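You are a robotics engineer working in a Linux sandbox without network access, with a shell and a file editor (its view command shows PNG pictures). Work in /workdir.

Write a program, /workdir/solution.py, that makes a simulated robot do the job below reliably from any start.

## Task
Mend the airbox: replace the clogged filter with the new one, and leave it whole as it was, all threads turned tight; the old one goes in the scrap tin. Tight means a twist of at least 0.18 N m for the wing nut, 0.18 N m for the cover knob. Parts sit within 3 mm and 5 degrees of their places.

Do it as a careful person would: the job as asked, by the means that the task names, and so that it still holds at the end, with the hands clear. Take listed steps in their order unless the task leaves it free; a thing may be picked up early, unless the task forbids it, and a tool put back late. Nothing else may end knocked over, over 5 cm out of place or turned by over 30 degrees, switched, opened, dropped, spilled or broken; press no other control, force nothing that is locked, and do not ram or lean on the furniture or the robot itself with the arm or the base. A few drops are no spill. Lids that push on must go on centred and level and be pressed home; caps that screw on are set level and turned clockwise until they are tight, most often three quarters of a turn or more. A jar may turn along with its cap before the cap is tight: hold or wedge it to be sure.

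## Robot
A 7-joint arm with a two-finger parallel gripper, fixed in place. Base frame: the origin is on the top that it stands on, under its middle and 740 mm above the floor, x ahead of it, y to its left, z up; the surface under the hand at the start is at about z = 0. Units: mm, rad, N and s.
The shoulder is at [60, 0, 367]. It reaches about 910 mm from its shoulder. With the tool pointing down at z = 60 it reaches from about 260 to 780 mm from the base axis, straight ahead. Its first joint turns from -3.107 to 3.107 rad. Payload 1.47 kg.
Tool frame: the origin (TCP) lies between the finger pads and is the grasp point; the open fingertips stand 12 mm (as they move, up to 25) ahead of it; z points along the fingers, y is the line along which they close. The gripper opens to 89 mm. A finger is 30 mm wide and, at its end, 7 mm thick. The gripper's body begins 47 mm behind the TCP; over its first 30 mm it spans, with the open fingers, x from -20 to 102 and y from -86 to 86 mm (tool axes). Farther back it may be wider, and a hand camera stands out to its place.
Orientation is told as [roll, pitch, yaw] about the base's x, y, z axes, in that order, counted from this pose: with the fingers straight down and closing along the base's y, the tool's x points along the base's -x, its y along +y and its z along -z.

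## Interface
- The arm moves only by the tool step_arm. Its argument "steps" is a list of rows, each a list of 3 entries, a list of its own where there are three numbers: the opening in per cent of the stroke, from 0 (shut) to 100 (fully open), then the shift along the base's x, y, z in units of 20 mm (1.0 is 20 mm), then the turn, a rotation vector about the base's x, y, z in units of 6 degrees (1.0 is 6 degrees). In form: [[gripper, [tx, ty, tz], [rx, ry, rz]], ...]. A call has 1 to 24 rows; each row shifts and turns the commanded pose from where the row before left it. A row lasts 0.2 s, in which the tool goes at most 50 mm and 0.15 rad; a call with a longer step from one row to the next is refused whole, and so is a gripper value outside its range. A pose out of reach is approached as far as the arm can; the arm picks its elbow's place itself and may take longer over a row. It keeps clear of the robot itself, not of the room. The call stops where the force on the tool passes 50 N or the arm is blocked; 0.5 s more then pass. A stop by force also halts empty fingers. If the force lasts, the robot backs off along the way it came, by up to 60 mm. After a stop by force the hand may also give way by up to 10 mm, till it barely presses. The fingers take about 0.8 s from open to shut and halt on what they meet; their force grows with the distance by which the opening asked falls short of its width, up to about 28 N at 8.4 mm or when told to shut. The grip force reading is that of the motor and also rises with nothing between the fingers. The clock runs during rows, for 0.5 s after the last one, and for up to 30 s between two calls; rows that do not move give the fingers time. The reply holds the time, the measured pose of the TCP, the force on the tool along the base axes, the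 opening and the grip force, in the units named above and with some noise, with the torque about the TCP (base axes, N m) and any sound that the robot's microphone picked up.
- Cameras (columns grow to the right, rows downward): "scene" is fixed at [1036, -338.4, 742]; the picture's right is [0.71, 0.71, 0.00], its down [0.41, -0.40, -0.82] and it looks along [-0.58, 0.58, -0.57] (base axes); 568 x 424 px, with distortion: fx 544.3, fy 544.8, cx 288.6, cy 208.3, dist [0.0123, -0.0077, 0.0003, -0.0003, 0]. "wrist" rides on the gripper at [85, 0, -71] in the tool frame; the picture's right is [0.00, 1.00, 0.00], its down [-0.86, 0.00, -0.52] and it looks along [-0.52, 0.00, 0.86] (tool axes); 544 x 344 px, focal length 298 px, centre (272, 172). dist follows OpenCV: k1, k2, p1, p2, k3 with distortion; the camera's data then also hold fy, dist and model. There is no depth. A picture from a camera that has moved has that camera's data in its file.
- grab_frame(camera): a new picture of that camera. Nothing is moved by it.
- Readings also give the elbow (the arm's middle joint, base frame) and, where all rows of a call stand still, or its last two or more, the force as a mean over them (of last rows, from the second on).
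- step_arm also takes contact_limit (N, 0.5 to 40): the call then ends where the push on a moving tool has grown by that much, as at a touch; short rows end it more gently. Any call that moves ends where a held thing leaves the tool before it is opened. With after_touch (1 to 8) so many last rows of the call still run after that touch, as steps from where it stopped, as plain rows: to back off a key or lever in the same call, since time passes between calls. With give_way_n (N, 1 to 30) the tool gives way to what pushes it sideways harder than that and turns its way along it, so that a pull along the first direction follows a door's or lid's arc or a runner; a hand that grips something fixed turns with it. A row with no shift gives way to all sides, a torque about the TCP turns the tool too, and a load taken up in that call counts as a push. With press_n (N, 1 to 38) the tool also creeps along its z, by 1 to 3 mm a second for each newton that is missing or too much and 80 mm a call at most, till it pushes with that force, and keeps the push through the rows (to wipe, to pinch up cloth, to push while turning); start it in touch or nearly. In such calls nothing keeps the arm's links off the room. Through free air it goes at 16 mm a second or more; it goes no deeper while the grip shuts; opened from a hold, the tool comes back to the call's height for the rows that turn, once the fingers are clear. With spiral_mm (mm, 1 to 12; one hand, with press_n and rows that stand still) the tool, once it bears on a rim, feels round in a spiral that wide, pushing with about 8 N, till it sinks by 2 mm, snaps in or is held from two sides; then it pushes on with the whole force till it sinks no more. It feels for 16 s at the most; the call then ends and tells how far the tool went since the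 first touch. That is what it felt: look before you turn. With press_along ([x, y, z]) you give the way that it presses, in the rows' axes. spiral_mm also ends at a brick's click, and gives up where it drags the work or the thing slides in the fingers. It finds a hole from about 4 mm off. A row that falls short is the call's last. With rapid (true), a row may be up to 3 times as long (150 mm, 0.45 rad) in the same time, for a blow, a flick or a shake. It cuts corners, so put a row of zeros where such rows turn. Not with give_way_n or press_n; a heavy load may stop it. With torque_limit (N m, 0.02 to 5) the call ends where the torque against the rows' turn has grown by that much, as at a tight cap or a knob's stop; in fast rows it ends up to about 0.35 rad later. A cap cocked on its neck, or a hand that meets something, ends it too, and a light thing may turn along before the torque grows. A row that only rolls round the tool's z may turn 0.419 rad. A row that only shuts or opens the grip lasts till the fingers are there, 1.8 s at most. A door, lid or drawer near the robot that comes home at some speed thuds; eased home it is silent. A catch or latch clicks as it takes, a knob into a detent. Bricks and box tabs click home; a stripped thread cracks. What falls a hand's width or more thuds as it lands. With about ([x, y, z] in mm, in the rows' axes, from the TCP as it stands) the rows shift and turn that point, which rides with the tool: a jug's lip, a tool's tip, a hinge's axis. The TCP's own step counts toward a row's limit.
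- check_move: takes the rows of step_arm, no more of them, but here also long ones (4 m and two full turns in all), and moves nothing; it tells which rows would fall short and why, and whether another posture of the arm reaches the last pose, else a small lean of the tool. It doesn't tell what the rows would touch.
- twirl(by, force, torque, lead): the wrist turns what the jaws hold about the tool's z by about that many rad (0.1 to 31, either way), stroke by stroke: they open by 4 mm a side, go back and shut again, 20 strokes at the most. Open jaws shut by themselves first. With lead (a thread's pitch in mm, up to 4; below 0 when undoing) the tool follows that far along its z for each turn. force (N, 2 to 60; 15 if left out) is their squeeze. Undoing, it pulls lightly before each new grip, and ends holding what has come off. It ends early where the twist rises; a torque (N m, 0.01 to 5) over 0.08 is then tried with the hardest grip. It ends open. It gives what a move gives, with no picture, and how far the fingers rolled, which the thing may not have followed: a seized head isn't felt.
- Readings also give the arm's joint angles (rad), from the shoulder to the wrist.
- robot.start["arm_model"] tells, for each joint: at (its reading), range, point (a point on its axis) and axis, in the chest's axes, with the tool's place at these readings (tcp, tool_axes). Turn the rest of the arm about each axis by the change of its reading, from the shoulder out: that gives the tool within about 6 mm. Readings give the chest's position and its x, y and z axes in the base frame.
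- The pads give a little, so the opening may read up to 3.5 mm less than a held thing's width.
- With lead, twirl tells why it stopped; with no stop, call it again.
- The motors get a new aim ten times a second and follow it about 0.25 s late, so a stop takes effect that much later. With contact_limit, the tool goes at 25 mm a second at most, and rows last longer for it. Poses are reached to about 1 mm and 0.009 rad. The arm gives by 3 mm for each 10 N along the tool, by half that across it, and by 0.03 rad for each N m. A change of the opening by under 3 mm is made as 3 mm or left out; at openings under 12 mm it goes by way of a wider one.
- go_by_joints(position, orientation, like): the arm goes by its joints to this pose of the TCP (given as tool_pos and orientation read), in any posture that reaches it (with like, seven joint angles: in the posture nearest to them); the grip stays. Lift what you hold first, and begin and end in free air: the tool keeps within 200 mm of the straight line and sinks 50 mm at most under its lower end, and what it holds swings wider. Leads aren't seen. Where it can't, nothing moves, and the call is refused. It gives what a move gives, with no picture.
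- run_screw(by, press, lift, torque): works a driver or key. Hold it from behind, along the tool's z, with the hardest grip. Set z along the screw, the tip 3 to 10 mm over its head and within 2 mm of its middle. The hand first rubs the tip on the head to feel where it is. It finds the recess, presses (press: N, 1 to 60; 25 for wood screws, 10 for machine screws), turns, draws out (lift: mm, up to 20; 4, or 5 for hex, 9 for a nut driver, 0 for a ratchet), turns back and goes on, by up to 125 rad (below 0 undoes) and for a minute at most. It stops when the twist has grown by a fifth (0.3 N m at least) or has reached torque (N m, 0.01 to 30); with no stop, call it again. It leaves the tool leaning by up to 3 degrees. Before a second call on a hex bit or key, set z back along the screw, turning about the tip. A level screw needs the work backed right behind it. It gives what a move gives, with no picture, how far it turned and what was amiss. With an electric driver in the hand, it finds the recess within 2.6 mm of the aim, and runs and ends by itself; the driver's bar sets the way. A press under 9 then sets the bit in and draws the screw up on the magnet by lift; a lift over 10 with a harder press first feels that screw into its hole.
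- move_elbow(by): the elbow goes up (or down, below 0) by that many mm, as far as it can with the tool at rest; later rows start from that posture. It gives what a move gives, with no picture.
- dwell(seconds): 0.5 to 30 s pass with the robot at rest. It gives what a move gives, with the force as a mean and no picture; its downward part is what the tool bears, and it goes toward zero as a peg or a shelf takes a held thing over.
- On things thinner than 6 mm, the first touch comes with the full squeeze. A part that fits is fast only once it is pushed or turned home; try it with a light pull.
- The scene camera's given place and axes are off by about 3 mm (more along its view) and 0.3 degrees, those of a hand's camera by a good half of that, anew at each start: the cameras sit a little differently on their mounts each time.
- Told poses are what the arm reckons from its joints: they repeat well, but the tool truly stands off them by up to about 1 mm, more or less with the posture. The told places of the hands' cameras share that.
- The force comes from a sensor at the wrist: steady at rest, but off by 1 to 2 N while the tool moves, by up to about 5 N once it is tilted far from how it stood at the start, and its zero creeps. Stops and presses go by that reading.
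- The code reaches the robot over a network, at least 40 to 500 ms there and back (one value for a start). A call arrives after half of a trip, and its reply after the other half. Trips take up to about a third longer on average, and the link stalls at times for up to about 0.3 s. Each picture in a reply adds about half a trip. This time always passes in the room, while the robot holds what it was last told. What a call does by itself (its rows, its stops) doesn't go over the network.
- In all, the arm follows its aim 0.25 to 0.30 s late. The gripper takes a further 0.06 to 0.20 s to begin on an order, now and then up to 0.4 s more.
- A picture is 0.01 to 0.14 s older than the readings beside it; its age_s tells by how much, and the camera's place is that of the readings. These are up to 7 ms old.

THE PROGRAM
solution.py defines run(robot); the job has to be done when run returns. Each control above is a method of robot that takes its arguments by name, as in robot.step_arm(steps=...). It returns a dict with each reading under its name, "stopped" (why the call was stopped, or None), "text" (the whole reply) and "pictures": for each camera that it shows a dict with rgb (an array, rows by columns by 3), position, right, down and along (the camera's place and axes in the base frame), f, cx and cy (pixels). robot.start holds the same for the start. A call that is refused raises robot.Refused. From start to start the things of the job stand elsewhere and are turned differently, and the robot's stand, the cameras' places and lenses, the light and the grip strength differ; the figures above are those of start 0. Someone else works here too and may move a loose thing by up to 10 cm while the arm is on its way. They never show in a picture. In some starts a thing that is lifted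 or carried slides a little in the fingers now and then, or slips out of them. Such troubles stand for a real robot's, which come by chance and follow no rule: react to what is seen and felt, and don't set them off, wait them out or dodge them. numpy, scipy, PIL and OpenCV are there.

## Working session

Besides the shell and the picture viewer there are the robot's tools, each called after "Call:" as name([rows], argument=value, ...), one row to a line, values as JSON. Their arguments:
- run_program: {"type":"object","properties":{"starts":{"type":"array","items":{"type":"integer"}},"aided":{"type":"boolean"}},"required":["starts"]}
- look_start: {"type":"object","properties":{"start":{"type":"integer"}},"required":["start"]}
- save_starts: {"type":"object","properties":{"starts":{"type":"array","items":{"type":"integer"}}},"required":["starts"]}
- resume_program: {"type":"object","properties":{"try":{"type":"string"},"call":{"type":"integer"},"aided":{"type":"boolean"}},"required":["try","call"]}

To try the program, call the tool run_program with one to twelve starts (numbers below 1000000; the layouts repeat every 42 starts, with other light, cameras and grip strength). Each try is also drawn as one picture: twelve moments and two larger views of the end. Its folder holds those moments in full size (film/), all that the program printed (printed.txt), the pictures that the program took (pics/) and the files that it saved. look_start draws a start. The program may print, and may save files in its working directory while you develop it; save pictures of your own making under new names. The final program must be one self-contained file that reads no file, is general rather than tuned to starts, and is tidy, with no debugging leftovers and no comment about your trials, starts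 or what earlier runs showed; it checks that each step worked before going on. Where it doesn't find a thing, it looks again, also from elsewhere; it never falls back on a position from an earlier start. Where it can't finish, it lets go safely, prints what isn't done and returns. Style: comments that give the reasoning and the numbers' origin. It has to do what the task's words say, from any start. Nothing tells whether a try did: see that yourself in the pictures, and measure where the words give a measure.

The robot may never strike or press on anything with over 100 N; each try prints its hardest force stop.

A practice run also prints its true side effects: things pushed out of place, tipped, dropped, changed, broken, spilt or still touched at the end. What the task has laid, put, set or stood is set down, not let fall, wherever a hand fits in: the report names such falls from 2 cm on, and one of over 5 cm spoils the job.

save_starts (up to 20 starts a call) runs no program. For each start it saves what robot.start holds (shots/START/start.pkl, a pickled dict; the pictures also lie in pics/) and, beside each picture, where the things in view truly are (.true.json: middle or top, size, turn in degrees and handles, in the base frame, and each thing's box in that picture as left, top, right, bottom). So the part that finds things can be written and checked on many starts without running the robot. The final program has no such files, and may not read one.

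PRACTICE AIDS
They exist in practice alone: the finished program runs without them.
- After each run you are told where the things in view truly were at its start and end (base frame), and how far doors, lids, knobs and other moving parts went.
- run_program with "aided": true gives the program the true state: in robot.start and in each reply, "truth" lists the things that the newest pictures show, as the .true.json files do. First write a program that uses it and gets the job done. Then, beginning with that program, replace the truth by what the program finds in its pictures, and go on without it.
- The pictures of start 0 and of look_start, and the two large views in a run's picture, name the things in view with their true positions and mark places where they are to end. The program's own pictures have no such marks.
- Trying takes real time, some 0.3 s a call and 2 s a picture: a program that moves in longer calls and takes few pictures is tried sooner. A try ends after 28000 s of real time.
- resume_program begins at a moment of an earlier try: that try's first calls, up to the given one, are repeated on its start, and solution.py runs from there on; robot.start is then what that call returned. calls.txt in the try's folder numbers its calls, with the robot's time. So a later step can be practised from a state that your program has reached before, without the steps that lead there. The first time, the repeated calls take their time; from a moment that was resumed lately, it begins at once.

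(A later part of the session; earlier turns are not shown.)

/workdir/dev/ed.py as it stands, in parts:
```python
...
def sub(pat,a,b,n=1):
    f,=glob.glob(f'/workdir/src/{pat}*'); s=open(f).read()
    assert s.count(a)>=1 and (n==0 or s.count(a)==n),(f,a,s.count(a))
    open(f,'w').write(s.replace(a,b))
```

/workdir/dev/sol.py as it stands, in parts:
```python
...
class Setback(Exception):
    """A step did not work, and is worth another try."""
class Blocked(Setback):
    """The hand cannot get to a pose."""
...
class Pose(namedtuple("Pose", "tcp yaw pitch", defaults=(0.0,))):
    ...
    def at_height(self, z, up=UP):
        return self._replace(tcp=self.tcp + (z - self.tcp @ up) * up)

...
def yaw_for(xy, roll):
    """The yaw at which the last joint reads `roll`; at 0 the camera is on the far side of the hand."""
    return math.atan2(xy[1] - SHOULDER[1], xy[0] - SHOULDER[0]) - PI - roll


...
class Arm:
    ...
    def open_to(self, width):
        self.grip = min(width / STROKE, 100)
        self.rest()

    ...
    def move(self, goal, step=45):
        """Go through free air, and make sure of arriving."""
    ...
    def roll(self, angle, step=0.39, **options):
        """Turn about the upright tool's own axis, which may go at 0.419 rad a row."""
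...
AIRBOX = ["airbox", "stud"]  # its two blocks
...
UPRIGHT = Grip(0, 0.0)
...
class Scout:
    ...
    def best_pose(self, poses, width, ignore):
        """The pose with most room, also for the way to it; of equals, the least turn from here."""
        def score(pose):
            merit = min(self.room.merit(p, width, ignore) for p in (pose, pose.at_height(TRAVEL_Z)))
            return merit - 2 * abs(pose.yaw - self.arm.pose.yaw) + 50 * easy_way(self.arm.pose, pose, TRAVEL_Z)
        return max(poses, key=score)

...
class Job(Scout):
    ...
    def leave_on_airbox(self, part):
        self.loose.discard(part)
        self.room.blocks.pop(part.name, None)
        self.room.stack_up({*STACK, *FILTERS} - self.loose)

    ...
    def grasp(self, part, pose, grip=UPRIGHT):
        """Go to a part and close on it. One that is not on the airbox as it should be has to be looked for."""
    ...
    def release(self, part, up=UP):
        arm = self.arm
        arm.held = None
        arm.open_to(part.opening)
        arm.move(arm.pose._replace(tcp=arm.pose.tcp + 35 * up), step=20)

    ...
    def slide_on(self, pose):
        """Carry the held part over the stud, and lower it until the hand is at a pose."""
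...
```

```bash
cd /workdir && cat src/40_room.py src/50_scout.py
```

```text
# ---------------------------------------------------------------- free space

def outside(a, b):
    """Distance from a corner, given the distances beyond its two faces; below 0 inside."""
    return np.hypot(np.maximum(a, 0), np.maximum(b, 0)) + np.minimum(np.maximum(a, b), 0)


class Block(namedtuple("Block", "xy radius top half yaw", defaults=((0, 0), 0.0))):
    """An upright block with rounded corners; with no half sides it is a cylinder."""

    def distance(self, points):
        offset = points[..., :2] - self.xy
        return outside(abs(offset @ unit(self.yaw)) - self.half[0],
                       abs(offset @ unit(self.yaw + PI / 2)) - self.half[1]) - self.radius


STAND = Block((0, 40), 0, 100, (140, 185))  # the plate that the robot stands on, taken generously
AIRBOX = ["airbox", "stud"]  # its two blocks
UNKNOWN = ["low", "tall"]  # the two maps of all other things
BENCH_RADIUS = 410  # from the airbox to the nearest wall, which is wooden and cannot be told from the bench


def hand_balls(width):
    """The hand as balls (x, y, z, radius) in the tool's axes, from the robot's description.

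    The camera is on one side of it; on the other, a box stands 66 mm out from 84 mm behind the TCP.
    """
    balls = [(80, 0, -75, 28), (0, 0, -110, 48), (0, 0, -175, 55), (0, 0, -247, 65)]
    for side in (-1, 1):
        balls += [(x, side * (width / 2 + 3), finger_reach(width) - 6, 6) for x in (-9, 9)]
        balls += [(0, side * (width / 2 + 20), -22, 20), (0, side * 55, -75, 32), (-50, side * 8, -100, 22)]
    return np.array(balls, float)


def bare_bench(view):
    """A map of the pixels that show bare bench: wide, wood-coloured patches with no sharp edge."""
    tone = cv2.GaussianBlur(view.tone, (0, 0), 1)
    slope = np.hypot(cv2.Sobel(tone, cv2.CV_32F, 1, 0), cv2.Sobel(tone, cv2.CV_32F, 0, 1)) / 8
    # The grain changes by up to half as much from pixel to pixel.
    smooth = (slope < [0.05, 0.025, 0.04]).all(axis=2)
    red, green, blue = tone.transpose(2, 0, 1)
    # Sheen makes wood nearly as pale as paper; so a patch is judged by its median as well.
    maybe = smooth & (view.clear > 0) & (red > -1.1) & (abs(green) < 0.28) & (abs(blue + 0.1) < 0.48)
    count, labels, stats, _ = cv2.connectedComponentsWithStats(
        cv2.morphologyEx(maybe.astype(np.uint8), cv2.MORPH_OPEN, np.ones((5, 5))), connectivity=4)
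    bare = np.zeros(labels.shape, np.uint8)
    for i in range(1, count):
        if stats[i, cv2.CC_STAT_AREA] > 1500 and np.median(blue[labels == i]) < 0.17:
            bare[labels == i] = 1
    # Growing by two pixels gives back what the edges' blur took, and closes specks.
    return cv2.dilate(bare, np.ones((5, 5))).astype(np.float32)


class Room:
    """What is in the way: known things as blocks, and all else that was not seen to be bare bench."""

    def __init__(self, axis, views, blocks):
        self.axis, self.plan = axis, Plan(axis, BENCH_RADIUS + 120, 4)
        self.blocks = {"stand": STAND, **blocks}
        self.barred = []  # poses to which the hand did not get
        free = np.zeros(self.plan.x.shape, bool)
        for view in views:
            bare, seen = view.sample(self.plan.points(0), bare_bench(view))
            free |= seen & (bare > 0.9)
        # Bench is seen past a narrow thing from one side or another. Those that could be
        # taken for one of the small parts are marked by their colour.
        for part in SHAPES:
            colour, seen = (sum(maps) for maps in zip(*(colour_map(view, self.plan, part, 8) for view in views)))
            free &= cv2.dilate(np.uint8(colour > 0.6 * seen), np.ones((5, 5))) == 0
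        # Known things may go away, so their places count as bench, shadows included.
        for block in blocks.values():
            free |= block.distance(self.plan.points(0)) < 30
        far = self.plan.distance(axis) > BENCH_RADIUS
        # Of other things only the outline is known. Narrow ones are taken to be low, and those
        # over 45 mm across to be as tall as the leaflet, but for the stand's deep shadow.
        other = ~free & ~far & (STAND.distance(self.plan.points(0)) > 75)
        disc = cv2.getStructuringElement(cv2.MORPH_ELLIPSE, (11, 11))
        wide = cv2.morphologyEx(other.astype(np.uint8), cv2.MORPH_OPEN, disc) > 0
        self.unknown = {"low": (self.distance_map(~free), 25), "tall": (self.distance_map(wide | far), 270)}

    def distance_map(self, taken):
        outside, inside = (cv2.distanceTransform(m.astype(np.uint8), cv2.DIST_L2, 5) for m in (~taken, taken))
        return (outside - inside) * self.plan.step

    def clearance(self, points, ignore=()):
        """Distance of points from the nearest thing."""
        cell = np.round((points[..., :2] - self.plan.centre) / self.plan.step).astype(int) + self.plan.n
        cell = np.clip(cell, 0, 2 * self.plan.n)
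        things = [(side[cell[..., 1], cell[..., 0]], top)
                  for name, (side, top) in self.unknown.items() if name not in ignore]
        things += [(b.distance(points), b.top) for name, b in self.blocks.items() if name not in ignore]
        return np.min([outside(side, points[..., 2] - top) for side, top in things], axis=0)

    def hand_clearance(self, pose, width, ignore=()):
        balls = hand_balls(width)
        centres = pose.tcp[..., None, :] + balls[:, :3] @ pose.axes.T
        return (self.clearance(centres, ignore) - balls[:, 3]).min(axis=-1)

    def merit(self, pose, width, ignore=()):
        """How good a pose is, as mm of room for hand and forearm; 35 is as good as any."""
        bars = sum(np.linalg.norm(p.tcp - pose.tcp) < 20 and (p.turn * pose.turn.inv()).magnitude() < 0.6
                   for p in self.barred)
        _, wrist, ahead = posture(pose)
        arm = self.clearance(wrist - np.outer([0, 70, 140], ahead)).min() - 55
        over_bench = (pose.tcp + pose.axes @ [102, 0, -47])[2]  # the camera's lowest corner
        return min(self.hand_clearance(pose, width, ignore), arm, over_bench, 70 * ease(pose) - 20, 35) - 40 * bars

    def merit_along(self, way, width, ignore):
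        """The merit of the worst of some poses in a tight place, where 5 mm of room will do.

        Known things come first; unknown ones may well be lower than they are taken to be.
        """
        known, unknown = (min(self.merit(pose, width, ignore + more) for pose in way) for more in (UNKNOWN, []))
        return min(known, 5) + min(unknown, 0) / 20

    def place(self, part, xy):
        self.blocks[part.name] = Block(xy, part.radius, part.height)

    def stack_up(self, parts):
        """Note which parts are on the airbox."""
        top = max([SPIGOT_TOP] + [part.seat + part.height for part in parts if part.radius > NUT.radius])
        self.blocks["airbox"] = self.blocks["airbox"]._replace(top=top)

    def free_spot(self, part):
        """The best place for a part to wait: how much room it has there, and where it is."""
        spots = Plan(self.axis, BENCH_RADIUS, 10).points(0).reshape(-1, 3)
        floor = self.clearance(spots, [part.name]) - part.radius
        spots, floor = spots[floor >= min(5, floor.max())], floor[floor >= min(5, floor.max())]
        hand = np.sort([self.hand_clearance(Pose(spots + [0, 0, part.hold], yaw), part.opening, [part.name])
                        for yaw in np.arange(12) * PI / 6], axis=0)[-5]
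        # On the way there the hand's body is higher than the leaflet; the part and the fingers' links must pass it.
        way = np.min([self.clearance(at(self.axis, 200) + t * (spots - at(self.axis, 0)), AIRBOX)
                      for t in (0.4, 0.6, 0.8, 1)], axis=0) - max(part.radius, 60)
        radii = np.arange(250, 801, 10)
        easy = [min(ease(Pose(at(SHOULDER[:2] + [r, 0], z + part.hold), -PI)) for z in (0, STUD_TOP + 15))
                for r in radii]
        easy = np.interp(np.linalg.norm(spots[:, :2] - SHOULDER[:2], axis=1), radii, easy, -1, -1)
        swing = LEFT_LIMIT - np.arctan2(spots[:, 1], spots[:, 0] - SHOULDER[0])
        room = np.min([floor, 1.5 * hand, 3 * way, 90 * easy - 15, 150 * swing], axis=0)
        # Room counts up to 35 mm; beyond that, nearer the airbox is better, being farther from the bench's edge.
        best = np.argmax(room.clip(max=35) - 0.08 * np.linalg.norm(spots[:, :2] - self.axis, axis=1))
        return room[best], spots[best, :2]

    def share_out(self, orders):
        """Spots for all parts, chosen in the first of the orders that leaves each 22 mm of room, else in the best."""
        plans = []
        for order in orders:
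            trial, spots, least = copy(self), {}, 22
            trial.blocks = dict(self.blocks)
            for part in order:
                room, spots[part] = trial.free_spot(part)
                trial.place(part, spots[part])
                least = min(least, room)
            plans.append((least, spots))
        least, spots = max(plans, key=lambda plan: plan[0])
        if least < 0:
            raise Trouble("there is no room on the bench for the parts")
        return spots

    def room_to_pitch(self, part, pitch):
        """A pose on free bench with the hand pitched, and room to get there from upright; None if there is none."""
        spots = Plan(self.axis, BENCH_RADIUS, 20).points(0).reshape(-1, 3)
        floor = self.clearance(spots, [part.name])
        places, floor, options = spots[floor > 30] + [0, 0, 26], floor[floor > 30], []
        for yaw in np.arange(24) * PI / 12:
            rooms = np.minimum(self.hand_clearance(Pose(places, yaw, pitch), part.opening, [part.name]), floor / 2)
            options += [(room, Pose(tcp, wound(tcp, yaw), pitch)) for tcp, room in zip(places, rooms) if room > 0]
        for _, pose in sorted(options, key=lambda option: -option[0]):
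            upright = pose._replace(pitch=0).at_height(STUD_TOP + 45)
            way = [pose] + [pose.at_height(80).towards(upright, t) for t in (0, 0.25, 0.5, 1)]
            if all(ease(p) > 0.3 and self.merit(p, part.opening, [part.name]) > 0 for p in way):
                return pose
        return None


# ---------------------------------------------------------------- moving about and looking

TRAVEL_Z = 240  # empty fingers pass 25 mm over the closed airbox
ABOVE_ALL = 300  # and here over the leaflet, which is 265 mm high
FOUND = 0.45  # of a score of 1; other things with a hole stay under this once they are marked down


class Grip(namedtuple("Grip", "side pitch higher", defaults=(0,))):
    """A way to hold a part: by its middle, or a filter by its wall, which is at 43.3 mm to one side."""

    def pose(self, xy, z, yaw):
        # The pads' patch of contact, 9.5 mm ahead of the TCP, is to lie at the wall's mid line.
        offset = 9.5 * math.sin(self.pitch) * unit(yaw) + self.side * 43.3 * unit(yaw + PI / 2)
        return Pose(at(xy + offset, z + self.higher), yaw, self.pitch)

    def poses(self, xy, z, yaw=0.0, period=PI / 12):
        """All poses within the wrist's range whose yaw is `yaw` and a whole number of periods."""
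        middle = yaw_for(xy, 0)
        count = int(PI / period) + 1
        yaws = middle + wrap(yaw - middle, period) + period * np.arange(-count, count + 1)
        return [self.pose(xy, z, y) for y in yaws if abs(y - middle) < 2.8]


UPRIGHT = Grip(0, 0.0)


def within_reach(xy, far=650):
    """The nearest place over which the upright hand can turn freely, high up."""
    way = xy - SHOULDER[:2]
    return SHOULDER[:2] + way * np.clip(np.linalg.norm(way), 320, far) / np.linalg.norm(way)


class Scout:
    """Takes the hand's camera about the room, and finds things with it."""

    def __init__(self, robot):
        self.scene, self.arm = View(robot.start["pictures"]["scene"]), Arm(robot)
        self.mount, self.wood = np.zeros(6), None
        self.axis = self.room = None

    def travel(self, pose, z=TRAVEL_Z):
        """Go up, and across until over a pose; higher if the fingertips would pass near something tall."""
        arm = self.arm
        tips = np.linspace(at(arm.tcp, z - 25), at(pose.tcp, z - 25), 12)[3:]
        if self.room and self.room.clearance(tips, self.room.blocks).min() < 30:
            z = max(z, ABOVE_ALL)
        if arm.pose.tcp[2] < z - 2:
            arm.move(arm.pose.at_height(z))
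        if not pose.pitch and abs(arm.pose.pitch) < 0.02:
            turn = yaw_for(arm.pose.tcp, yaw_for(pose.tcp, pose.yaw)) - arm.pose.yaw
            if abs(turn) > 0.8:
                arm.roll(turn)
                arm.tidy_elbow()
        arm.fly(pose.at_height(z))

    def vantage(self, xy, far=650):
        """The nearest place from which to look about. The camera stands 113 mm out, and is to keep off the walls."""
        foot = self.axis * np.clip(xy @ self.axis / (self.axis @ self.axis), 0, 1)
        return within_reach(foot + (xy - foot) / max(gap(xy, foot) / (BENCH_RADIUS - 125), 1), far)

    def best_pose(self, poses, width, ignore):
        """The pose with most room, also for the way to it; of equals, the least turn from here."""
        def score(pose):
            merit = min(self.room.merit(p, width, ignore) for p in (pose, pose.at_height(TRAVEL_Z)))
            return merit - 2 * abs(pose.yaw - self.arm.pose.yaw) + 50 * easy_way(self.arm.pose, pose, TRAVEL_Z)
        return max(poses, key=score)

    def look(self):
        """A picture from the hand, after a row of rest, since it may be 0.14 s older than its pose."""
        arm = self.arm
        arm.rest()
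        picture = arm.robot.grab_frame(camera="wrist")["pictures"]["wrist"]
        return View(picture, self.mount, (arm.tcp, arm.axes, arm.width), self.wood)

    def look_at(self, xy):
        """A picture of a place from travelling height, and from short of it: the camera sees little behind itself."""
        poses = [Pose(at(within_reach(xy - 50 * unit(p.yaw)), TRAVEL_Z), p.yaw) for p in UPRIGHT.poses(xy, TRAVEL_Z)]
        self.travel(self.best_pose([p for p in poses if (xy - p.tcp[:2]) @ unit(p.yaw) > 30], 89, []))
        self.arm.open_to(89)
        return self.look()

    def look_round(self, xy, z):
        """Four pictures from over a place, a quarter turn apart."""
        arm = self.arm
        way = math.copysign(1, arm.reading["joint angles"][6])
        self.travel(Pose(at(xy, z), yaw_for(xy, way * 0.75 * PI)), max(z, ABOVE_ALL))
        arm.move(arm.pose.at_height(z))
        views = [self.look()]
        for _ in range(3):
            arm.roll(way * PI / 2)
            views.append(self.look())
        return views

    def look_closely(self, xy, floor):
        """Pictures of a place from three sides, each from as low as there is room for the hand."""
        centre, views = self.vantage(xy, 700), []
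        for roll in sorted((-2, 0, 2), reverse=self.arm.reading["joint angles"][6] > 0):
            self.travel(Pose(at(centre, 0), yaw_for(centre, roll)), max(TRAVEL_Z, floor + 80))
            self.arm.open_to(89)
            # The camera's axis meets the tool's 69 mm ahead of the TCP.
            high = self.arm.pose
            lower = map(high.at_height, np.arange(floor + 80, high.tcp[2], 40))
            self.arm.move(next((pose for pose in lower if self.room.merit(pose, 89) > 10), high))
            views.append(self.look())
        return views

    def viewpoints(self, xy):
        """Ever wider looks for something that should be at xy: (views, the patch to search)."""
        if self.room:
            yield [self.look_at(xy)], (xy, 190)
        for centre in [xy] + [self.axis + 150 * unit(k * PI / 2) for k in range(4)]:
            yield self.look_round(self.vantage(centre), ABOVE_ALL), (centre, 340)

    def survey(self):
        """Find the airbox, then the new filter, the tin and the free bench around it."""
        self.arm.open_to(89)
        for guess in self.airbox_guesses():
            high = self.look_round(within_reach(guess, 600), 400)
            self.wood = wood_colour(high)
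            plan = Plan(guess, 120, 4)
            guess, score = plan.best(np.mean([airbox_scores(v.corrected(self.mount, self.wood), plan) for v in high], axis=0))
            found = score > 0.3 and calibrate(self.look_round(guess, TRAVEL_Z) + high, guess)
            if found:
                break
        else:
            raise Trouble("the airbox was not found")
        self.axis, self.mount = found
        high = [view.corrected(self.mount, self.wood) for view in high]
        first = [(high, (self.axis, BENCH_RADIUS))]
        xy = self.search_part(NEW_FILTER, chain(first, self.viewpoints(self.axis)))
        if xy is None:
            raise Trouble("the new filter was not found")
        tin = self.search_tin(chain(first, self.viewpoints(self.axis)))
        self.room = Room(self.axis, high, {"airbox": Block(self.axis, 78, COVER.seat + COVER.height),
                                           "stud": Block(self.axis, 5, KNOB.seat + KNOB.height),
                                           NEW_FILTER.name: Block(xy, NEW_FILTER.radius, NEW_FILTER.height),
                                           "tin": tin})

    def airbox_guesses(self):
        """Places that look like the airbox. The scene camera suggests where the hand's camera looks first."""
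        plan = Plan(SHOULDER, 800, 10)
        bearing = np.arctan2(plan.y, plan.x - SHOULDER[0])
        reach = (plan.distance(SHOULDER) > 250) & (abs(bearing) < LEFT_LIMIT)
        hint = (airbox_scores(self.scene, plan) + 0.01) * reach
        while hint.any():
            towards = bearing.flat[np.argmax(hint)]
            # Swing round on a circle well inside the room's walls, with the camera facing outwards.
            now = math.atan2(self.arm.tcp[1], self.arm.tcp[0] - SHOULDER[0])
            for angle in np.linspace(now, min(towards, 1.6), math.ceil(abs(towards - now) / 0.7) + 1)[1:]:
                xy = SHOULDER[:2] + 380 * unit(angle)
                self.arm.fly(Pose(at(xy, 400), yaw_for(xy, math.copysign(2.5, self.arm.reading["joint angles"][6]))))
            score = airbox_scores(self.look(), plan) * reach
            guess, best = plan.best((score + hint) * (score > 0.35))
            if best:
                yield guess
            hint *= abs(bearing - towards) > 0.4

    def search_part(self, part, looks):
        """Where a part stands on the bench, from the first of the looks that shows it."""
        for views, patch in looks:
            plan = Plan(*patch, 1.5 if part in FILTERS else 1)
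            score = np.max([part_scores(view, plan, part) for view in views], axis=0)
            if self.room:
                score *= np.where(self.room.clearance(plan.points(0), [part.name]) > 0, 1, 0.6)
            xy, best = plan.best(score)
            if best > FOUND:
                return xy
        return None

    def search_fallen(self, part):
        """How a small part lies, by a close look at each lone patch of its colour."""
        start, tried = self.room.blocks[part.name].xy, []
        lie = part is KNOB and gap(start, self.axis) < 2 * COVER.radius and self.search_cover()
        if lie:
            return lie
        # The nut and the seal are carried over the lid, and may also lodge on the stud's end.
        perches = () if part is KNOB else ((STUD_TOP - 7, 10), (LID_TOP, LID.radius))
        for views, patch in self.viewpoints(start):
            plan = Plan(*patch, 1)
            floors = [(0, self.room.clearance(plan.points(0), [part.name, "tall"]) > 3)]
            for floor, allowed in floors + [(z, plan.distance(self.axis) < radius) for z, radius in perches]:
                score = allowed * np.max([scores(view, plan, part, floor) for view in views
                                          for scores in (blob_scores, part_scores)], axis=0)
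                for xy in (xy for xy, z in tried if z == floor):
                    score *= plan.distance(xy) > 20
                xy, best = plan.best(score)
                lie = best > FOUND and lie_of(self.look_closely(xy, floor), part, xy, floor)
                if lie:
                    return lie
                tried += [(xy, floor)] * (best > FOUND)
        return None

    def search_cover(self):
        """The knob's lie on the cover's shoulder, if it is there. Both are the same grey, so only its hole shows."""
        (radius, height), = CIRCLES[KNOB]
        plan, views = Plan(self.axis, 75, 1), self.look_round(self.axis, ABOVE_ALL)
        # If the knob is tilted, the views differ by 2 mm. The hole gives 1.4 or more, bare cover 0.2.
        holes = [cv2.dilate(hole_map(view, plan, radius, COVER_SHOULDER + height), np.ones((5, 5))) for view in views]
        xy, depth = plan.best(np.mean(holes, axis=0) * (abs(plan.distance(self.axis) - 45) < 20))
        return Lie(xy, COVER_SHOULDER, 0, 0) if depth > 0.5 else None

    def search_askew(self, part):
        """How a wide part lies, made sure of by a second look from in front of its top."""
        blocks = self.room.blocks
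        taken = [blocks[other.name].xy for other in CIRCLES if other is not part and other.name in blocks]
        # Other things fit by up to 0.12. The lid's rims are faint, and it gets 0.11 when upside down.
        enough = 0.125 if part is LID else 0.2
        for views, patch in self.viewpoints(blocks[part.name].xy):
            xy = self.search_part(part, [(views, patch)])
            score, lean = lean_of(views, part, *patch, taken) if xy is None else (1, Lean(at(xy, part.height), UP))
            if score > enough / 2:
                views = self.look_round(self.vantage(lean.top[:2] + 120 * lean.normal[:2]), ABOVE_ALL)
                score, lean = lean_of(views, part, lean.top[:2], 60, taken)
                if score > enough:
                    return lean
        return None

    @staticmethod
    def search_tin(looks):
        for views, patch in looks:
            score, tin = find_tin(views, Plan(*patch, 2))
            if score > 0.55:
                return tin
        raise Trouble("the scrap tin was not found")

    def wings_on_stud(self):
        """The yaw of the nut's wings, from two sides, as the seal and the stud may hide one."""
        pose = self.best_pose(UPRIGHT.poses(self.axis, STUD_TOP + 33), 89, AIRBOX)
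        self.travel(pose)
        self.arm.open_to(89)
        self.arm.move(pose)
        scores = wing_scores(self.look(), self.axis, NUT.seat)
        self.arm.roll(math.copysign(PI / 2, self.arm.reading["joint angles"][6]))
        return math.radians(np.argmax(scores + wing_scores(self.look(), self.axis, NUT.seat)))
```

```bash
cd /workdir && cat src/20_view.py src/30_find.py src/35_fallen.py
```

```text
# ---------------------------------------------------------------- pictures

def finger_reach(width):
    """How far the fingertips stand ahead of the TCP at an opening.

    The fingers swing on 55 mm links, which gives the stated 12 mm when open
    and 25 mm when nearly shut.
    """
    return math.sqrt(55 ** 2 - (width / 2 - 8.9) ** 2) - 30


class Plan:
    """A square, level patch of the room on a grid: rows run along y, columns along x."""

    def __init__(self, centre, half, step):
        self.centre, self.step = np.array(centre[:2], float), step
        self.n = int(round(half / step))
        line = np.arange(-self.n, self.n + 1) * step
        self.x, self.y = np.meshgrid(self.centre[0] + line, self.centre[1] + line)

    def points(self, z):
        return np.dstack([self.x, self.y, np.full_like(self.x, z)])

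    def distance(self, xy):
        return np.hypot(self.x - xy[0], self.y - xy[1])

    def best(self, score):
        """Place and value of a map's highest cell."""
        i = np.unravel_index(np.argmax(score), score.shape)
        return np.array([self.x[i], self.y[i]]), float(score[i])

    def ring(self, radius, width):
        """Weights round a circle, adding up to 1, and the direction of each from the middle."""
        patch = Plan((0, 0), radius + 2.5 * width, self.step)
        weights = np.exp(-0.5 * ((patch.distance((0, 0)) - radius) / width) ** 2)
        return weights / weights.sum(), np.arctan2(patch.y, patch.x)


class View:
    """One picture with its camera.

    `mount` corrects the told pose of the camera: a shift and a rotation vector,
    both in the camera's own axes. `hand` is (TCP, tool axes, opening) for the
    wrist camera, so that the fingers can be masked out. `wood` is the colour of
    the bench, if that is known.
    """

    def __init__(self, picture, mount=np.zeros(6), hand=None, wood=None):
        self.picture, self.hand, self.wood = picture, hand, wood
        self.rgb = np.asarray(picture["rgb"], np.float32)
        told = np.array([picture[k] for k in ("right", "down", "along")], float)
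        self.origin = np.array(picture["position"], float) + mount[:3] @ told
        self.axes = Rotation.from_rotvec(mount[3:]).as_matrix() @ told
        self.clear = np.ones(self.rgb.shape[:2], np.float32)
        if hand is not None:
            self.mask_fingers(*hand)

    def corrected(self, mount, wood=None):
        return View(self.picture, mount, self.hand, wood)

    def mask_fingers(self, tcp, axes, width):
        tip = finger_reach(width)
        # Two boxes a side, 1.5 mm oversize: the pad, and the wider link behind it.
        for side in (-1, 1):
            for thick, front, back in ((9, tip + 1.5, -20), (16, tip - 12, -30), (44, tip - 38, -45)):
                self.mask([tcp + axes @ [x, side * y, z] for x in (-16.5, 16.5)
                           for y in (width / 2 - 1, width / 2 + thick) for z in (front, back)])

    def mask(self, corners):
        """Leave out what lies behind the convex body with these corners."""
        u, v = self.project(np.array(corners))
        hull = cv2.convexHull(np.round(np.c_[u, v]).astype(np.int32))
        cv2.fillConvexPoly(self.clear, hull, 0)

    def project(self, points):
        p = self.picture
        c = (points - self.origin) @ self.axes.T
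        depth = np.maximum(c[..., 2], 1)
        x, y = np.clip(c[..., 0] / depth, -3, 3), np.clip(c[..., 1] / depth, -3, 3)
        if p.get("dist") is not None:
            k1, k2, p1, p2, k3 = p["dist"]
            rr = np.minimum(x * x + y * y, 1.5)
            k = 1 + rr * (k1 + rr * (k2 + rr * k3))
            x, y = (x * k + 2 * p1 * x * y + p2 * (rr + 2 * x * x),
                    y * k + 2 * p2 * x * y + p1 * (rr + 2 * y * y))
        return p["cx"] - 0.5 + p["f"] * x, p["cy"] - 0.5 + p.get("fy", p["f"]) * y

    def sample(self, points, image=None):
        """The picture's (or a like-sized map's) values at a 2-D array of points, and which are seen."""
        u, v = (a.astype(np.float32) for a in self.project(points))
        values = cv2.remap(self.rgb if image is None else image, u, v, cv2.INTER_LINEAR,
                           borderMode=cv2.BORDER_REPLICATE)
        return values, cv2.remap(self.clear, u, v, cv2.INTER_LINEAR) > 0.99

    @cached_property
    def logs(self):
        """Logarithms of red and of the ratios green to red and blue to red."""
        r, g, b = np.log(cv2.GaussianBlur(self.rgb, (0, 0), 0.8) + 4).transpose(2, 0, 1)
        return np.dstack([r, g - r, b - r])

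    @cached_property
    def tone(self):
        """The same, less those of bare bench, which takes out exposure and colour cast."""
        return self.logs - (wood_colour([self]) if self.wood is None else self.wood)

    @cached_property
    def shades(self):
        """Three measures that are 0 for wood.

        Hue is above 0 for yellow, below for red and 0 for greys; black is high for dark
        greys, but not for shadows, which keep the wood's colour.
        """
        red, green, blue = self.tone.transpose(2, 0, 1)
        return {"light": red.copy(), "hue": green - 0.35 * blue, "black": blue - 0.6 * red}


def wood_colour(views):
    """Wood fills most of any wide view, and is the one large surface with far less blue than red."""
    pixels = np.concatenate([v.logs[v.clear > 0] for v in views])
    wood = (pixels[:, 2] < -0.5) & (abs(pixels[:, 1] + 0.38) < 0.28)
    return np.median(pixels[wood] if wood.sum() > 500 else pixels, axis=0)


# ---------------------------------------------------------------- finding things

# Seen from above, the parts are level circles: (radius, height), the hole first.
CIRCLES = {KNOB: [(3.2, 19)], COVER: [(3.5, 103), (19.7, 103)], SEAL: [(3.2, 12), (7.3, 12)],
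           NUT: [(4, 12), (8.3, 12)], LID: [(4.1, 23), (60.3, 9)],
           OLD_FILTER: [(35, 46), (58, 46)], NEW_FILTER: [(35, 46), (58, 46)]}
# Shades along other circles: (radius, height, shade, a value that fails, a value that passes).
TINTS = {KNOB: [(12, 19, "light", -0.25, -0.5), (27, 0, "light", -0.9, -0.6), (9, 19, "hue", 0.25, 0.12)],
         COVER: [(radius, z, "light", -0.2, -0.45) for radius, z in ((12, 103), (69, 66), (69, 20))],
         SEAL: [(5.3, 12, "hue", -0.12, -0.3)],
         NUT: [(6, 12, "hue", 0.02, 0.1)],
         LID: [(40, 9, "light", -0.9, -0.6)],
         OLD_FILTER: [(46, 46, "hue", -0.02, -0.1), (46, 46, "hue", -0.31, -0.24)],
         NEW_FILTER: [(46, 46, "hue", -0.13, -0.24), (46, 46, "light", -0.75, -0.45)]}


def convolve(image, kernel):
    return cv2.filter2D(np.float32(image), -1, np.float32(kernel), borderType=cv2.BORDER_CONSTANT)


def edges(tone, knee):
    """A picture's edges as complex numbers; those steeper than `knee`, in tone for each cell, count about fully.

    An edge's direction is doubled, so that it counts whichever side is the darker.
    """
    slope = (cv2.Sobel(tone, cv2.CV_32F, 1, 0) + 1j * cv2.Sobel(tone, cv2.CV_32F, 0, 1)) / 8
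    edge = (slope ** 2).sum(axis=2)
    return edge / (abs(edge) + knee ** 2)


def edge_map(view, plan, z, knee=0.06):
    """The edges on a level plane, with the knee given for each mm, and which places are seen."""
    tone, seen = view.sample(plan.points(z), view.logs)
    seen = cv2.erode(np.uint8(seen), np.ones((3, 3)))
    return edges(tone, knee * plan.step) * seen, seen


def outline_map(edge, seen, weights, normal):
    """For each place, the share of an outline round it that lies on edges running its way."""
    along = convolve(edge.real, weights * np.cos(2 * normal)) + convolve(edge.imag, weights * np.sin(2 * normal))
    return along / np.maximum(convolve(seen, weights), 0.5)


def rim_map(view, plan, radius, z, knee=0.06):
    return outline_map(*edge_map(view, plan, z, knee), *plan.ring(radius, max(0.5, 0.7 * plan.step)))


def tint_map(view, plan, radius, z, shade, fails, passes):
    """For each place, how well a circle round it has a shade."""
    tone, seen = view.sample(plan.points(z), view.shades[shade])
    weights, _ = plan.ring(radius, plan.step)
    return convolve(ramp(tone, fails, passes) * seen, weights) / np.maximum(convolve(seen, weights), 0.5)


def hole_map(view, plan, radius, z):
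    """For each place, how much darker it is than the darkest side of a circle just outside the radius."""
    red, seen = view.sample(plan.points(z), view.shades["light"])
    weights, angle = plan.ring(radius + 2, 0.7)
    sides = [weights * np.maximum(np.cos(angle - k * PI / 3) - 0.5, 0) for k in range(6)]
    around = np.min([convolve(red, side / side.sum()) for side in sides], axis=0)
    return (around - convolve(red, plan.ring(0, radius / 2.5)[0])) * (convolve(seen, weights) > 0.99)


def part_scores(view, plan, part, floor=0):
    """How well each place fits a part that stands upright on a floor, from 0 to 1."""
    score = 1
    for radius, z in CIRCLES[part]:
        score = score * ramp(rim_map(view, plan, radius, floor + z), 0.15, 0.65)
        if radius < 5:
            score = score * ramp(hole_map(view, plan, radius, floor + z), 0.2, 0.7)
    for radius, z, *shade in TINTS[part]:
        score = score * ramp(tint_map(view, plan, radius, floor + z, *shade), 0.3, 0.8)
    return score


def centre_of(view, part, xy, floor, reach=3):
    """The middle of a part that is within reach of xy, to a fraction of a mm, and how well it fits."""
    plan = Plan(xy, CIRCLES[part][-1][0] + reach + 3, 0.4)
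    fit = np.mean([rim_map(view, plan, radius, floor + z, 0.15) for radius, z in CIRCLES[part]], axis=0)
    fit *= plan.distance(xy) < reach
    weights = np.maximum(fit - 0.9 * fit.max(), 0) + 1e-12
    return np.array([np.average(line, weights=weights) for line in (plan.x, plan.y)]), float(fit.max())


def wing_scores(view, xy, floor):
    """For each degree of yaw, how much brass lies where the nut's wings then would."""
    yaws = np.radians(np.arange(180))
    ways = np.c_[np.cos(yaws), np.sin(yaws), 0 * yaws]
    hue, seen = view.sample(np.array([at(xy, floor + z) + side * radius * ways for side in (-1, 1)
                                      for radius, z in ((12, 12), (14, 14), (16, 15), (18, 17))]), view.shades["hue"])
    brass = (ramp(hue, 0.03, 0.2) * seen).mean(axis=0)
    return np.mean([np.roll(brass, k) for k in range(-4, 5)], axis=0)


def find_tin(views, plan, empty=True):
    """How well the scrap tin fits at best, and its block: a square rim, round a yellow label while it is empty."""
    edge, seen = (sum(maps) for maps in zip(*(edge_map(view, plan, TIN_RIM, 0.03) for view in views)))
    label = np.max([tint_map(view, plan, 10, TIN_FLOOR, "hue", 0.08, 0.2) for view in views], axis=0)
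    patch, fits = Plan((0, 0), 1.5 * TIN_HALF, plan.step), []
    for yaw in np.radians(np.arange(0, 90, 2)):
        u, v = (abs(patch.points(0)[..., :2] @ unit(yaw + side)) for side in (0, PI / 2))
        # The rim is straight but for the last 15 mm of each side.
        weights = np.exp(-0.5 * ((np.maximum(u, v) - TIN_HALF) / 1.5) ** 2) * (np.minimum(u, v) < TIN_HALF - 15)
        fit = outline_map(edge, seen, weights / weights.sum(), yaw + (v > u) * PI / 2)
        xy, score = plan.best(fit * (0.5 + 0.5 * ramp(label, 0.1, 0.4)) if empty else fit)
        fits.append((score, Block(xy, 0, TIN_RIM, (TIN_HALF, TIN_HALF), yaw)))
    return max(fits, key=lambda fit: fit[0])


def airbox_scores(view, plan):
    """How well each place fits the closed airbox: a dark drum with lighter things round it."""
    red = view.shades["light"]
    away = np.arctan2(plan.y - view.origin[1], plan.x - view.origin[0])
    steep = np.arctan2(view.origin[2] - 140, plan.distance(view.origin))

    def tone(radius, angle, z):
        return view.sample(np.dstack([plan.x + radius * np.cos(away + angle),
                                      plan.y + radius * np.sin(away + angle), z + 0 * away]), red)

    def mean(values):
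        count = sum(seen for _, seen in values)
        return sum(v * seen for v, seen in values) / np.maximum(count, 0.8 * len(values))

    inside = [tone(r, a, z) for z in (80, 135) for r in (30, 60) for a in np.arange(8) * PI / 4]
    # The outline: both flanks, and the far half of the shoulder (radius 20, 50 mm from the axis).
    pairs = [[tone(70 + d, a, z) for d in (-8, 8)] for a in (-PI / 2, PI / 2) for z in (85, 105, 125)]
    for a in np.linspace(-PI / 2, PI / 2, 9):
        lean = np.arctan2(np.sin(steep), np.cos(steep) * math.cos(a))
        pairs.append([tone(50 + r * np.sin(lean), a, 137 + r * np.cos(lean)) for r in (12, 28)])
    dark = mean([(ramp(v, -0.2, -0.6), seen) for v, seen in inside])
    edge = mean([(ramp(o - i, 0.05, 0.45), si & so) for (i, si), (o, so) in pairs])
    return dark ** 2 * edge


def calibrate(views, axis):
    """The airbox's axis and the error of the camera's mount, from the knob's socket as seen from all sides.

    The nearest views come first. The axis comes out in the arm's own reckoning, which is what
    the moves need. Returns None if the socket is not there.
    """
    (radius, height), = CIRCLES[KNOB]
    top, sightings, reach = KNOB.seat + height, [], 30
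    for view in views:
        plan = Plan(axis, reach + 8, 0.5)
        xy, depth = plan.best(hole_map(view, plan, radius, top) * (plan.distance(axis) < reach))
        xy, fit = centre_of(view, KNOB, xy, KNOB.seat)
        if depth > 0.3 and fit > 0.5:
            sightings.append((view, view.project(at(xy, top))))
            axis, reach = xy, 10

    def misfit(x):
        # Each term is scaled by its scatter: 0.4 px, 2 mm and 0.003 rad for the mount, 0.5 mm in height.
        pixels = [np.subtract(view.corrected(x[:6]).project(x[6:]), seen) for view, seen in sightings]
        return np.r_[np.ravel(pixels) / 0.4, x[:3] / 2, x[3:6] / 0.003, (x[8] - top) / 0.5]

    if len(sightings) >= 4:
        fit = least_squares(misfit, np.r_[np.zeros(6), axis, top], loss="soft_l1", f_scale=2)
        if np.median(abs(fit.fun)) < 2:
            return fit.x[6:8], fit.x[:6]
    return None


# ---------------------------------------------------------------- fallen parts

def drum(radius, *heights):
    return np.array([at(radius * unit(k * PI / 8), z) for k in range(16) for z in heights])


BOSS = 11  # radius of the boss under the knob
WING = np.array([(x, y, z) for x in (-1.5, 1.5)
                 for y, z in ((8, 2), (12, 2), (19, 8), (20, 16), (18, 19), (13.5, 18), (8, 11))])
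# The small parts topple when they fall. pieces: convex bodies that make up the part.
# rests: the ways in which it can lie, as (spin about its axis, tilt). colour: as in TINTS.
Shape = namedtuple("Shape", "pieces rests colour")
SHAPES = {KNOB: Shape([drum(BOSS, 0, 5), drum(15.5, 5, 19)], [(0, PI / 2)], ("black", 0.5, 0.9)),
          SEAL: Shape([drum(7.5, 0, 12)], [(0, PI / 2)], ("hue", -0.12, -0.3)),
          NUT: Shape([drum(8.3, 0, 12), WING, WING * [1, -1, 1]],
                     [(0, 0), (-0.44, PI / 2), (0.44, PI / 2), (0, 2.32), (0, PI)], ("hue", 0.05, 0.18))}
Lie = namedtuple("Lie", "xy floor tilt azimuth")  # the part's top leans towards the azimuth


def colour_map(view, plan, part, z):
    """How much each place on a level plane has a small part's colour, and which places are seen."""
    shade, fails, passes = SHAPES[part].colour
    tone, seen = view.sample(plan.points(z), view.shades[shade])
    return ramp(tone, fails, passes) * seen, seen


def blob_scores(view, plan, part, floor):
    """For each place, how far it is a patch of a small part's colour that stands alone."""
    colour, seen = colour_map(view, plan, part, floor + part.height / 2)
    inside = convolve(colour, plan.ring(0, part.width / 5)[0])
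    around = convolve(np.maximum(colour, ~seen), plan.ring(part.radius + 14, 2)[0])
    # Dark corners abound, and reach 0.67; so the knob's patch has to be a clear one.
    return (inside * ramp(around, 0.4, 0.1)) ** (2 if part is KNOB else 1)


def lie_of(views, part, xy, floor):
    """How a small part near xy lies, from pictures taken all round it; None if it is not there."""
    plan = Plan(xy, 60, 1)
    near = plan.distance(xy) < 25
    place, score = plan.best(np.mean([part_scores(view, plan, part, floor) for view in views], axis=0) * near)
    if score > 0.5:
        # Upside down the knob shows a hole too, but with the boss's rim round it: 0.5 or more against 0.2.
        boss = np.median([rim_map(view, plan, BOSS, floor + part.height) for view in views], axis=0)
        return Lie(place, floor, PI * (part is KNOB and boss[plan.distance(place) < 2].max() > 0.35), 0)
    # On the bench other brass things reach 0.68; on the airbox there are none.
    fit, lie = silhouette_fit(views, part, plan, floor)
    return lie if fit > (0.5 if floor else 0.7) else None


def silhouette_fit(views, part, plan, floor):
    """The lie near a plan's middle whose silhouettes overlap most with the part's colour, and by how much."""
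    xy, patch, z = plan.centre, Plan((0, 0), part.radius + 12, 1), floor + part.height / 2
    colours = [colour_map(view, plan, part, z) for view in views]
    area = sum(convolve(colour, patch.distance((0, 0)) < patch.n) for colour, _ in colours)
    fits = []
    for (spin, tilt), azimuth in product(SHAPES[part].rests, np.arange(36) * PI / 18):
        turn = Rotation.from_euler("zyz", [spin, tilt, azimuth])
        pieces = [turn.apply(piece - [0, 0, part.height / 2]) for piece in SHAPES[part].pieces]
        middle = at(xy, floor - np.vstack(pieces)[:, 2].min())
        both, either = 0, area + 1
        for view, (colour, seen) in zip(views, colours):
            silhouette = np.zeros(patch.x.shape, np.uint8)
            for piece in pieces:
                rays = piece + middle - view.origin
                cells = (view.origin + rays * (z - view.origin[2]) / rays[:, 2:])[:, :2] - xy + patch.n
                cv2.fillConvexPoly(silhouette, cv2.convexHull(np.int32(np.round(16 * cells))), 1, shift=4)
            both, either = both + convolve(colour, silhouette), either + convolve(seen, silhouette)
        place, score = plan.best(2 * both / either * (plan.distance(xy) < 25))
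        fits.append((score, Lie(place, floor, tilt, azimuth)))
    return max(fits, key=lambda fit: fit[0])


# The wide parts come to lean on things, at any angle.
Lean = namedtuple("Lean", "top normal")  # the middle of the part's top, and its axis
LID_BOSS = (17, 23)  # a circle as in CIRCLES; without it the lid looks much the same upside down


def lean_scores(views, edge_maps, part, tops, normals):
    """How well each of many leans fits a wide part: its circles, hole and shades, in the views that face it."""
    across = np.cross(normals, [0.6, 0, -0.8])
    across /= np.linalg.norm(across, axis=1, keepdims=True)
    spokes = np.stack([math.cos(a) * across + math.sin(a) * np.cross(normals, across)
                       for a in np.arange(16) * PI / 8], axis=1)
    facing = [((v.origin - tops) * normals).sum(axis=1) > 0.3 * np.linalg.norm(v.origin - tops, axis=1) for v in views]

    def circle(radius, z):
        return (tops + (z - part.height) * normals)[:, None] + radius * spokes

    def mean(samples):
        total, count = sum(f * np.mean([value * seen, seen], axis=2) for (value, seen), f in zip(samples, facing))
        return total / np.maximum(count, 1)

    def rim(view, edge_map, radius, z):
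        u, v = view.project(circle(radius, z))
        tangent = np.roll(u + 1j * v, 1, axis=1) - np.roll(u + 1j * v, -1, axis=1)
        edge, seen = view.sample(circle(radius, z), edge_map)
        return -((edge @ [1, 1j]) * np.exp(-2j * np.angle(tangent))).real, seen

    def hole(view, _, radius, z):
        (inner, _), (outer, seen) = (view.sample(circle(r, z), view.shades["light"]) for r in (radius / 3, radius + 3))
        return (np.sort(outer)[:, 2:3] - inner) / 1.5, seen

    def tint(view, radius, z, shade, fails, passes):
        tone, seen = view.sample(circle(radius, z), view.shades[shade])
        return ramp(tone, fails, passes), seen

    fits = [mean((hole if radius < 5 else rim)(*pair, radius, z) for pair in zip(views, edge_maps))
            for radius, z in CIRCLES[part] + [LID_BOSS] * (part is LID)]
    fits += [ramp(mean(tint(view, *circle_tint) for view in views), 0.3, 1) for circle_tint in TINTS[part]]
    return np.prod(np.clip(fits, 0, 1) + 0.02, axis=0)


def lean_of(views, part, xy, reach, taken):
    """How well a wide part within reach of xy, but at none of the places taken, fits at best; and its lean.

    Random leans, half of them resting on the bench and half on something higher, are thinned
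    out and improved by random steps, on pictures that are less and less blurred.
    """
    random, count = np.random.default_rng(0), 400000
    tilts, azimuths = 1.65 * np.sqrt(random.random(count)), random.uniform(-PI, PI, count)
    normals = np.c_[np.sin(tilts) * np.cos(azimuths), np.sin(tilts) * np.sin(azimuths), np.cos(tilts)]
    lowest = random.uniform(-130, 130, count).clip(min=0)
    tops = np.c_[xy + random.uniform(-reach, reach, (count, 2)),
                 lowest + part.radius * np.sin(tilts) + part.height * np.cos(tilts)]
    for place in taken:
        apart = np.linalg.norm(tops[:, :2] - place, axis=1) > 30
        tops, normals = tops[apart], normals[apart]
    for blur, keep, rounds in ((3, 3000, 15), (2, 600, 30), (1, 120, 40), (0.5, 30, 40)):
        maps = [edges(cv2.GaussianBlur(view.logs, (0, 0), blur), 0.05 / math.hypot(blur, 1)) for view in views]
        score = partial(lean_scores, views, [np.dstack([m.real, m.imag]) for m in maps], part)
        scores = np.concatenate([*map(score, np.array_split(tops, 20), np.array_split(normals, 20))])
        best = np.argsort(-scores)[:keep]
        tops, normals, scores = tops[best], normals[best], scores[best]
        for _ in range(rounds):
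            shifted, turned = random.normal(tops, 0.8 * blur), random.normal(normals, 0.025 * blur)
            turned /= np.linalg.norm(turned, axis=1, keepdims=True)
            tried = score(shifted, turned)
            better = tried > scores
            tops[better], normals[better], scores[better] = shifted[better], turned[better], tried[better]
    best = np.argmax(scores)
    return scores[best], Lean(tops[best], normals[best])
```

```bash
cd /workdir && cat dev/ed.py && python3 - <<'EOF'
import sys; sys.path.insert(0,'dev')
from ed import sub
sub('60','''        arm = self.arm
        arm.open_to(part.opening)
        arm.roll(pose.yaw - arm.pose.yaw)
        arm.move(pose.at_height(underside + part.hold))
        arm.open_to(0)
''','''        arm = self.arm
        arm.held = None
        arm.open_to(part.opening)
        arm.roll(pose.yaw - arm.pose.yaw)
        arm.move(pose.at_height(underside + part.hold))
        arm.open_to(0)
        arm.held = part, UPRIGHT
''')
sub('60','''        self.slide_on(pose)
        # The threads' pitch''','''        self.slide_on(pose)
        self.leave_on_airbox(part)
        # The threads' pitch''')
sub('60','''        self.release(part)
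        self.leave_on_airbox(part)
        if short:''','''        self.release(part)
        if short:''')
sub('60','''        arm.open_to(0)
        # The pads give up to 3.5 mm, and the seal gives too.
        if not -4 < arm.width - part.width < 4:
            self.release(part, up)
            raise Setback(f"the {part.name} was missed")
        arm.held = part, grip
''','''            arm.open_to(0)
            # The pads give up to 3.5 mm, and the seal gives too.
            if not -4 < arm.width - part.width < 4:
                self.release(part, up)
                raise Blocked(f"the {part.name} was missed")
        arm.held = part, grip
''')
sub('60','''        pose = min(poses, key=lambda p: abs(yaw_for(self.axis, p.yaw) - stroke / 2))
        self.grasp(part, pose)
''','''        self.grasp(part, self.best_pose(poses, part.opening, AIRBOX))
        # The strokes go to and fro about the middle of the last joint's range.
        pose = min(poses, key=lambda p: abs(yaw_for(self.axis, p.yaw) - stroke / 2))
''')
sub('10','"""The hand cannot get to a pose."""','"""The hand cannot get to a pose, or does no good there."""')
sub('60','"""If the hand does not get to this pose, back out, and choose another from then on."""','"""If this pose turns out to be blocked, back out, and choose another from then on."""')
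sub('40','self.barred = []  # poses to which the hand did not get','self.barred = []  # poses that turned out to be blocked')
EOF
cat dev/x_drop8.py; cat dev/x_trace.py; cat dev/x_log.py; awk 'length>120 {print FILENAME": "FNR": "length}' src/*
```

```text
import glob
def sub(pat,a,b,n=1):
    f,=glob.glob(f'/workdir/src/{pat}*'); s=open(f).read()
    assert s.count(a)>=1 and (n==0 or s.count(a)==n),(f,a,s.count(a))
    open(f,'w').write(s.replace(a,b))
# ======== development: the whole job, with the nut and the knob let fall back onto the stud, and the knob once from 100 mm
import random
traced(Job,'turn_over','make_ready')
_lift=Job.lift; DONE={}
def lift(self,more=0):
    arm=self.arm; part,grip=arm.held; names=[f.name for f in traceback.extract_stack()]
    if part in THREAD_START and part not in DONE and part not in self.loose:
        DONE[part]=1; random.seed(int(self.axis.sum()*1e5)+len(part.name))
        arm.feel(arm.pose.tcp[2]+random.uniform(2,45 if part is NUT else 12),limit=15); arm.held=None; arm.open_to(part.opening); arm.rest(3)
        raise Slipped('let fall')
    _lift(self,more)
Job.lift=lift
_sd=Job.set_down
def set_down(self,pose,early):
    arm=self.arm; part,grip=arm.held
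    if part is KNOB and 'low' not in DONE:
        DONE['low']=1; arm.fly(pose.at_height(pose.tcp[2]+48)); arm.held=None; arm.open_to(part.opening); arm.rest(3)
        raise Slipped('let fall')
    _sd(self,pose,early)
Job.set_down=set_down
_pt=Job.plan_turn
def plan_turn(self,part,lie):
    r=_pt(self,part,lie); say('PLAN',part.name,'r',round(gap(lie.xy,self.axis)),'tilt',round(lie.tilt,1),'merit',round(r[0],1),'pitch',r[1].pitch,r[2].pitch,f'#{NCALL[0]}'); return r
Job.plan_turn=plan_turn
# ======== development: log pictures (and truth when aided), without using it
TN={'cover knob':'cover knob','cover':'airbox cover','seal':'stud seal','wing nut':'wing nut','filter lid':'filter lid','new filter':'new filter','clogged filter':'clogged filter'}
STK=[]
_look=Scout.look
LAST=[{}]
def _l(self):
    v=_look(self); NCALL[0]+=1; arm=self.arm; tag='/'.join(f.name for f in traceback.extract_stack()[-7:-1] if f.name not in('g','_logged','attempt','run','_run'))
    e=dict(tag=tag,pic=v.picture,tcp=arm.tcp,axes=arm.axes,width=arm.width,truth=LAST[0].get('truth',[]),clock=arm.reading['clock'],call=NCALL[0],cam='wrist',mount=self.mount,wood=self.wood,axis=self.axis)
    LOG.append(e); say('   PIC',len(LOG)-1,tag,*[f"{x['name']}:{np.round(x['centre']).astype(int).tolist()}y{x['yaw']:.0f}t{x['tilt']}" for x in e['truth'] if x['name'] in TN.values()]); return v
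Scout.look=_l
def spy(name,fmt):
    f=globals()[name]
    def g(*a,**k):
        r=f(*a,**k); say('   =',name,fmt(r,*a)); return r
    globals()[name]=g
spy('calibrate',lambda r,*a:r and (np.round(r[0],1).tolist(),np.round(r[1],3).tolist()))
spy('find_tin',lambda r,*a:(round(r[0],2),r[1].xy.tolist()))
spy('part_scores',lambda r,v,plan,P,*a:(P.name,round(float(r.max()),2),plan.best(r)[0].round().tolist()))
spy('airbox_scores',lambda r,v,plan:(round(float(r.max()),2),plan.best(r)[0].round().tolist()))
spy('wing_scores',lambda r,*a:(round(float(r.max()),2),int(np.argmax(r))))
spy('lean_of',lambda r,v,P,*a:(P.name,round(float(r[0]),2),r[1].top.round().tolist(),r[1].normal.round(2).tolist()))
traced(Job,'lay_flat','stand_up','close_on','survey','take_off','park','pick_up','put_on','scrap','fit','slide_on','screw_on','unscrew','tighten','set_down','sight','after_slip','withdraw')
_run=run; _print=print
def print(*a):
    say("PRINT",*a)
    if "let fall" not in a[0]: _print(*[str(x).replace("Trying again with the ","")[:90] for x in a],f"#{NCALL[0]}")
def run(robot):
    gf=robot.grab_frame
    def g2(**k):
        LAST[0]=gf(**k); return LAST[0]
    robot.grab_frame=g2
    try: _run(robot)
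    except Exception as ex: say(traceback.format_exc()); _print('CRASH',repr(ex),[f.name for f in traceback.extract_tb(ex.__traceback__) if f.name!='g'][2:],'#',NCALL[0])
    pickle.dump(LOG,open('log.pkl','wb'))
_as=Job.after_slip
def _after(self,part):
    arm=self.arm; p=arm.tcp; heard=arm.reading['text'].count('thud')
    _as(self,part); arm.robot.dwell(seconds=2); NCALL[0]+=1
    e=snap(self,'slip','scene',False); e2=snap(self,'slip','wrist',False)
    t=[x for x in e['truth']+e2['truth'] if x['name']==TN[part.name]]
    say('DROP',part.name,'hand',p.round().tolist(),'fall',round(p[2]-part.hold),'r',round(gap(p,self.axis)),'->',*([np.round(t[0]['centre']).tolist(),'tilt',t[0]['tilt'],'moved',round(gap(p,t[0]['centre']))] if t else ['unseen']),f'#{NCALL[0]}')
Job.after_slip=_after
_tv=Scout.travel
def _travel(self,pose,z=TRAVEL_Z):
    _tv(self,pose,z)
    if self.arm.pose.tcp[2]>z+10: say('HIGH',[f.name for f in traceback.extract_stack()[-5:-1] if f.name!='g'],pose.tcp.round().tolist(),f'#{NCALL[0]}')
Scout.travel=_travel
# ======== development logger
import pickle,traceback,functools
LOG=[]; TXT=open('log.txt','w'); DEPTH=[0]
def say(*a): TXT.write(' '.join(map(str,a))+'\n'); TXT.flush()
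def short(r):
    skip=('clock','elbow','chest position','chest axes','joints allow','contact_force' if 'mean force' in r else 'zzz')
    t=' | '.join(l for l in r['text'].split('\n') if not l.startswith(skip))
    for a,b in (('contact_force','F'),('wrist_torque','T'),('orientation','o'),('tool_pos','p'),('mean force','mF'),('grip_force','g'),('width','w'),('joint angles','q'),(', ',','),(': ',':'),(' | ',' ')): t=t.replace(a,b)
    return t.replace("the force on the tool changed by as much as was asked; the commanded pose now lies on the row's line,as far along as the tool got",'TOUCH')
NCALL=[0]
_call=Arm.call
def _logged(self,control,**k):
    st=_call(self,control,**k); NCALL[0]+=1
    rows=k.get('steps'); d=''
    if rows: d=f"n{len(rows)} g{rows[0][0]:.0f} d{np.round(20*np.sum([r[1] for r in rows],0),1).tolist()} r{np.round(np.radians(6*np.sum([r[2] for r in rows],0)),2).tolist()}".replace(' ','',0).replace(', ',',')
    say(f"  #{NCALL[0]} {self.reading['clock']:.0f}",control[:4],d,','.join(f'{a[:6]}={b}' for a,b in k.items() if a!='steps'),short(self.reading))
    return st
Arm.call=_logged
def snap(job,tag,cam='wrist',rest=True):
    arm=job.arm
    if rest: arm.rest(1)
    r=arm.robot.grab_frame(camera=cam); NCALL[0]+=1
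    e=dict(tag=tag,pic=r['pictures'][cam],tcp=arm.tcp,axes=arm.axes,width=arm.width,truth=r.get('truth',[]),clock=arm.reading['clock'],call=NCALL[0],cam=cam)
    LOG.append(e); return e
def traced(cls,*names):
    for n in names:
        def deco(f,n=n):
            @functools.wraps(f)
            def g(self,*a,**k):
                say('>'*(DEPTH[0]+1),n,*[x.name for x in a if isinstance(x,Part)],f'#{NCALL[0]}'); DEPTH[0]+=1
                try: return f(self,*a,**k)
                finally: DEPTH[0]-=1
            return g
        setattr(cls,n,deco(getattr(cls,n)))
src/50_scout.py: 121: 126
src/60_job.py: 221: 122
src/60_job.py: 222: 124
```

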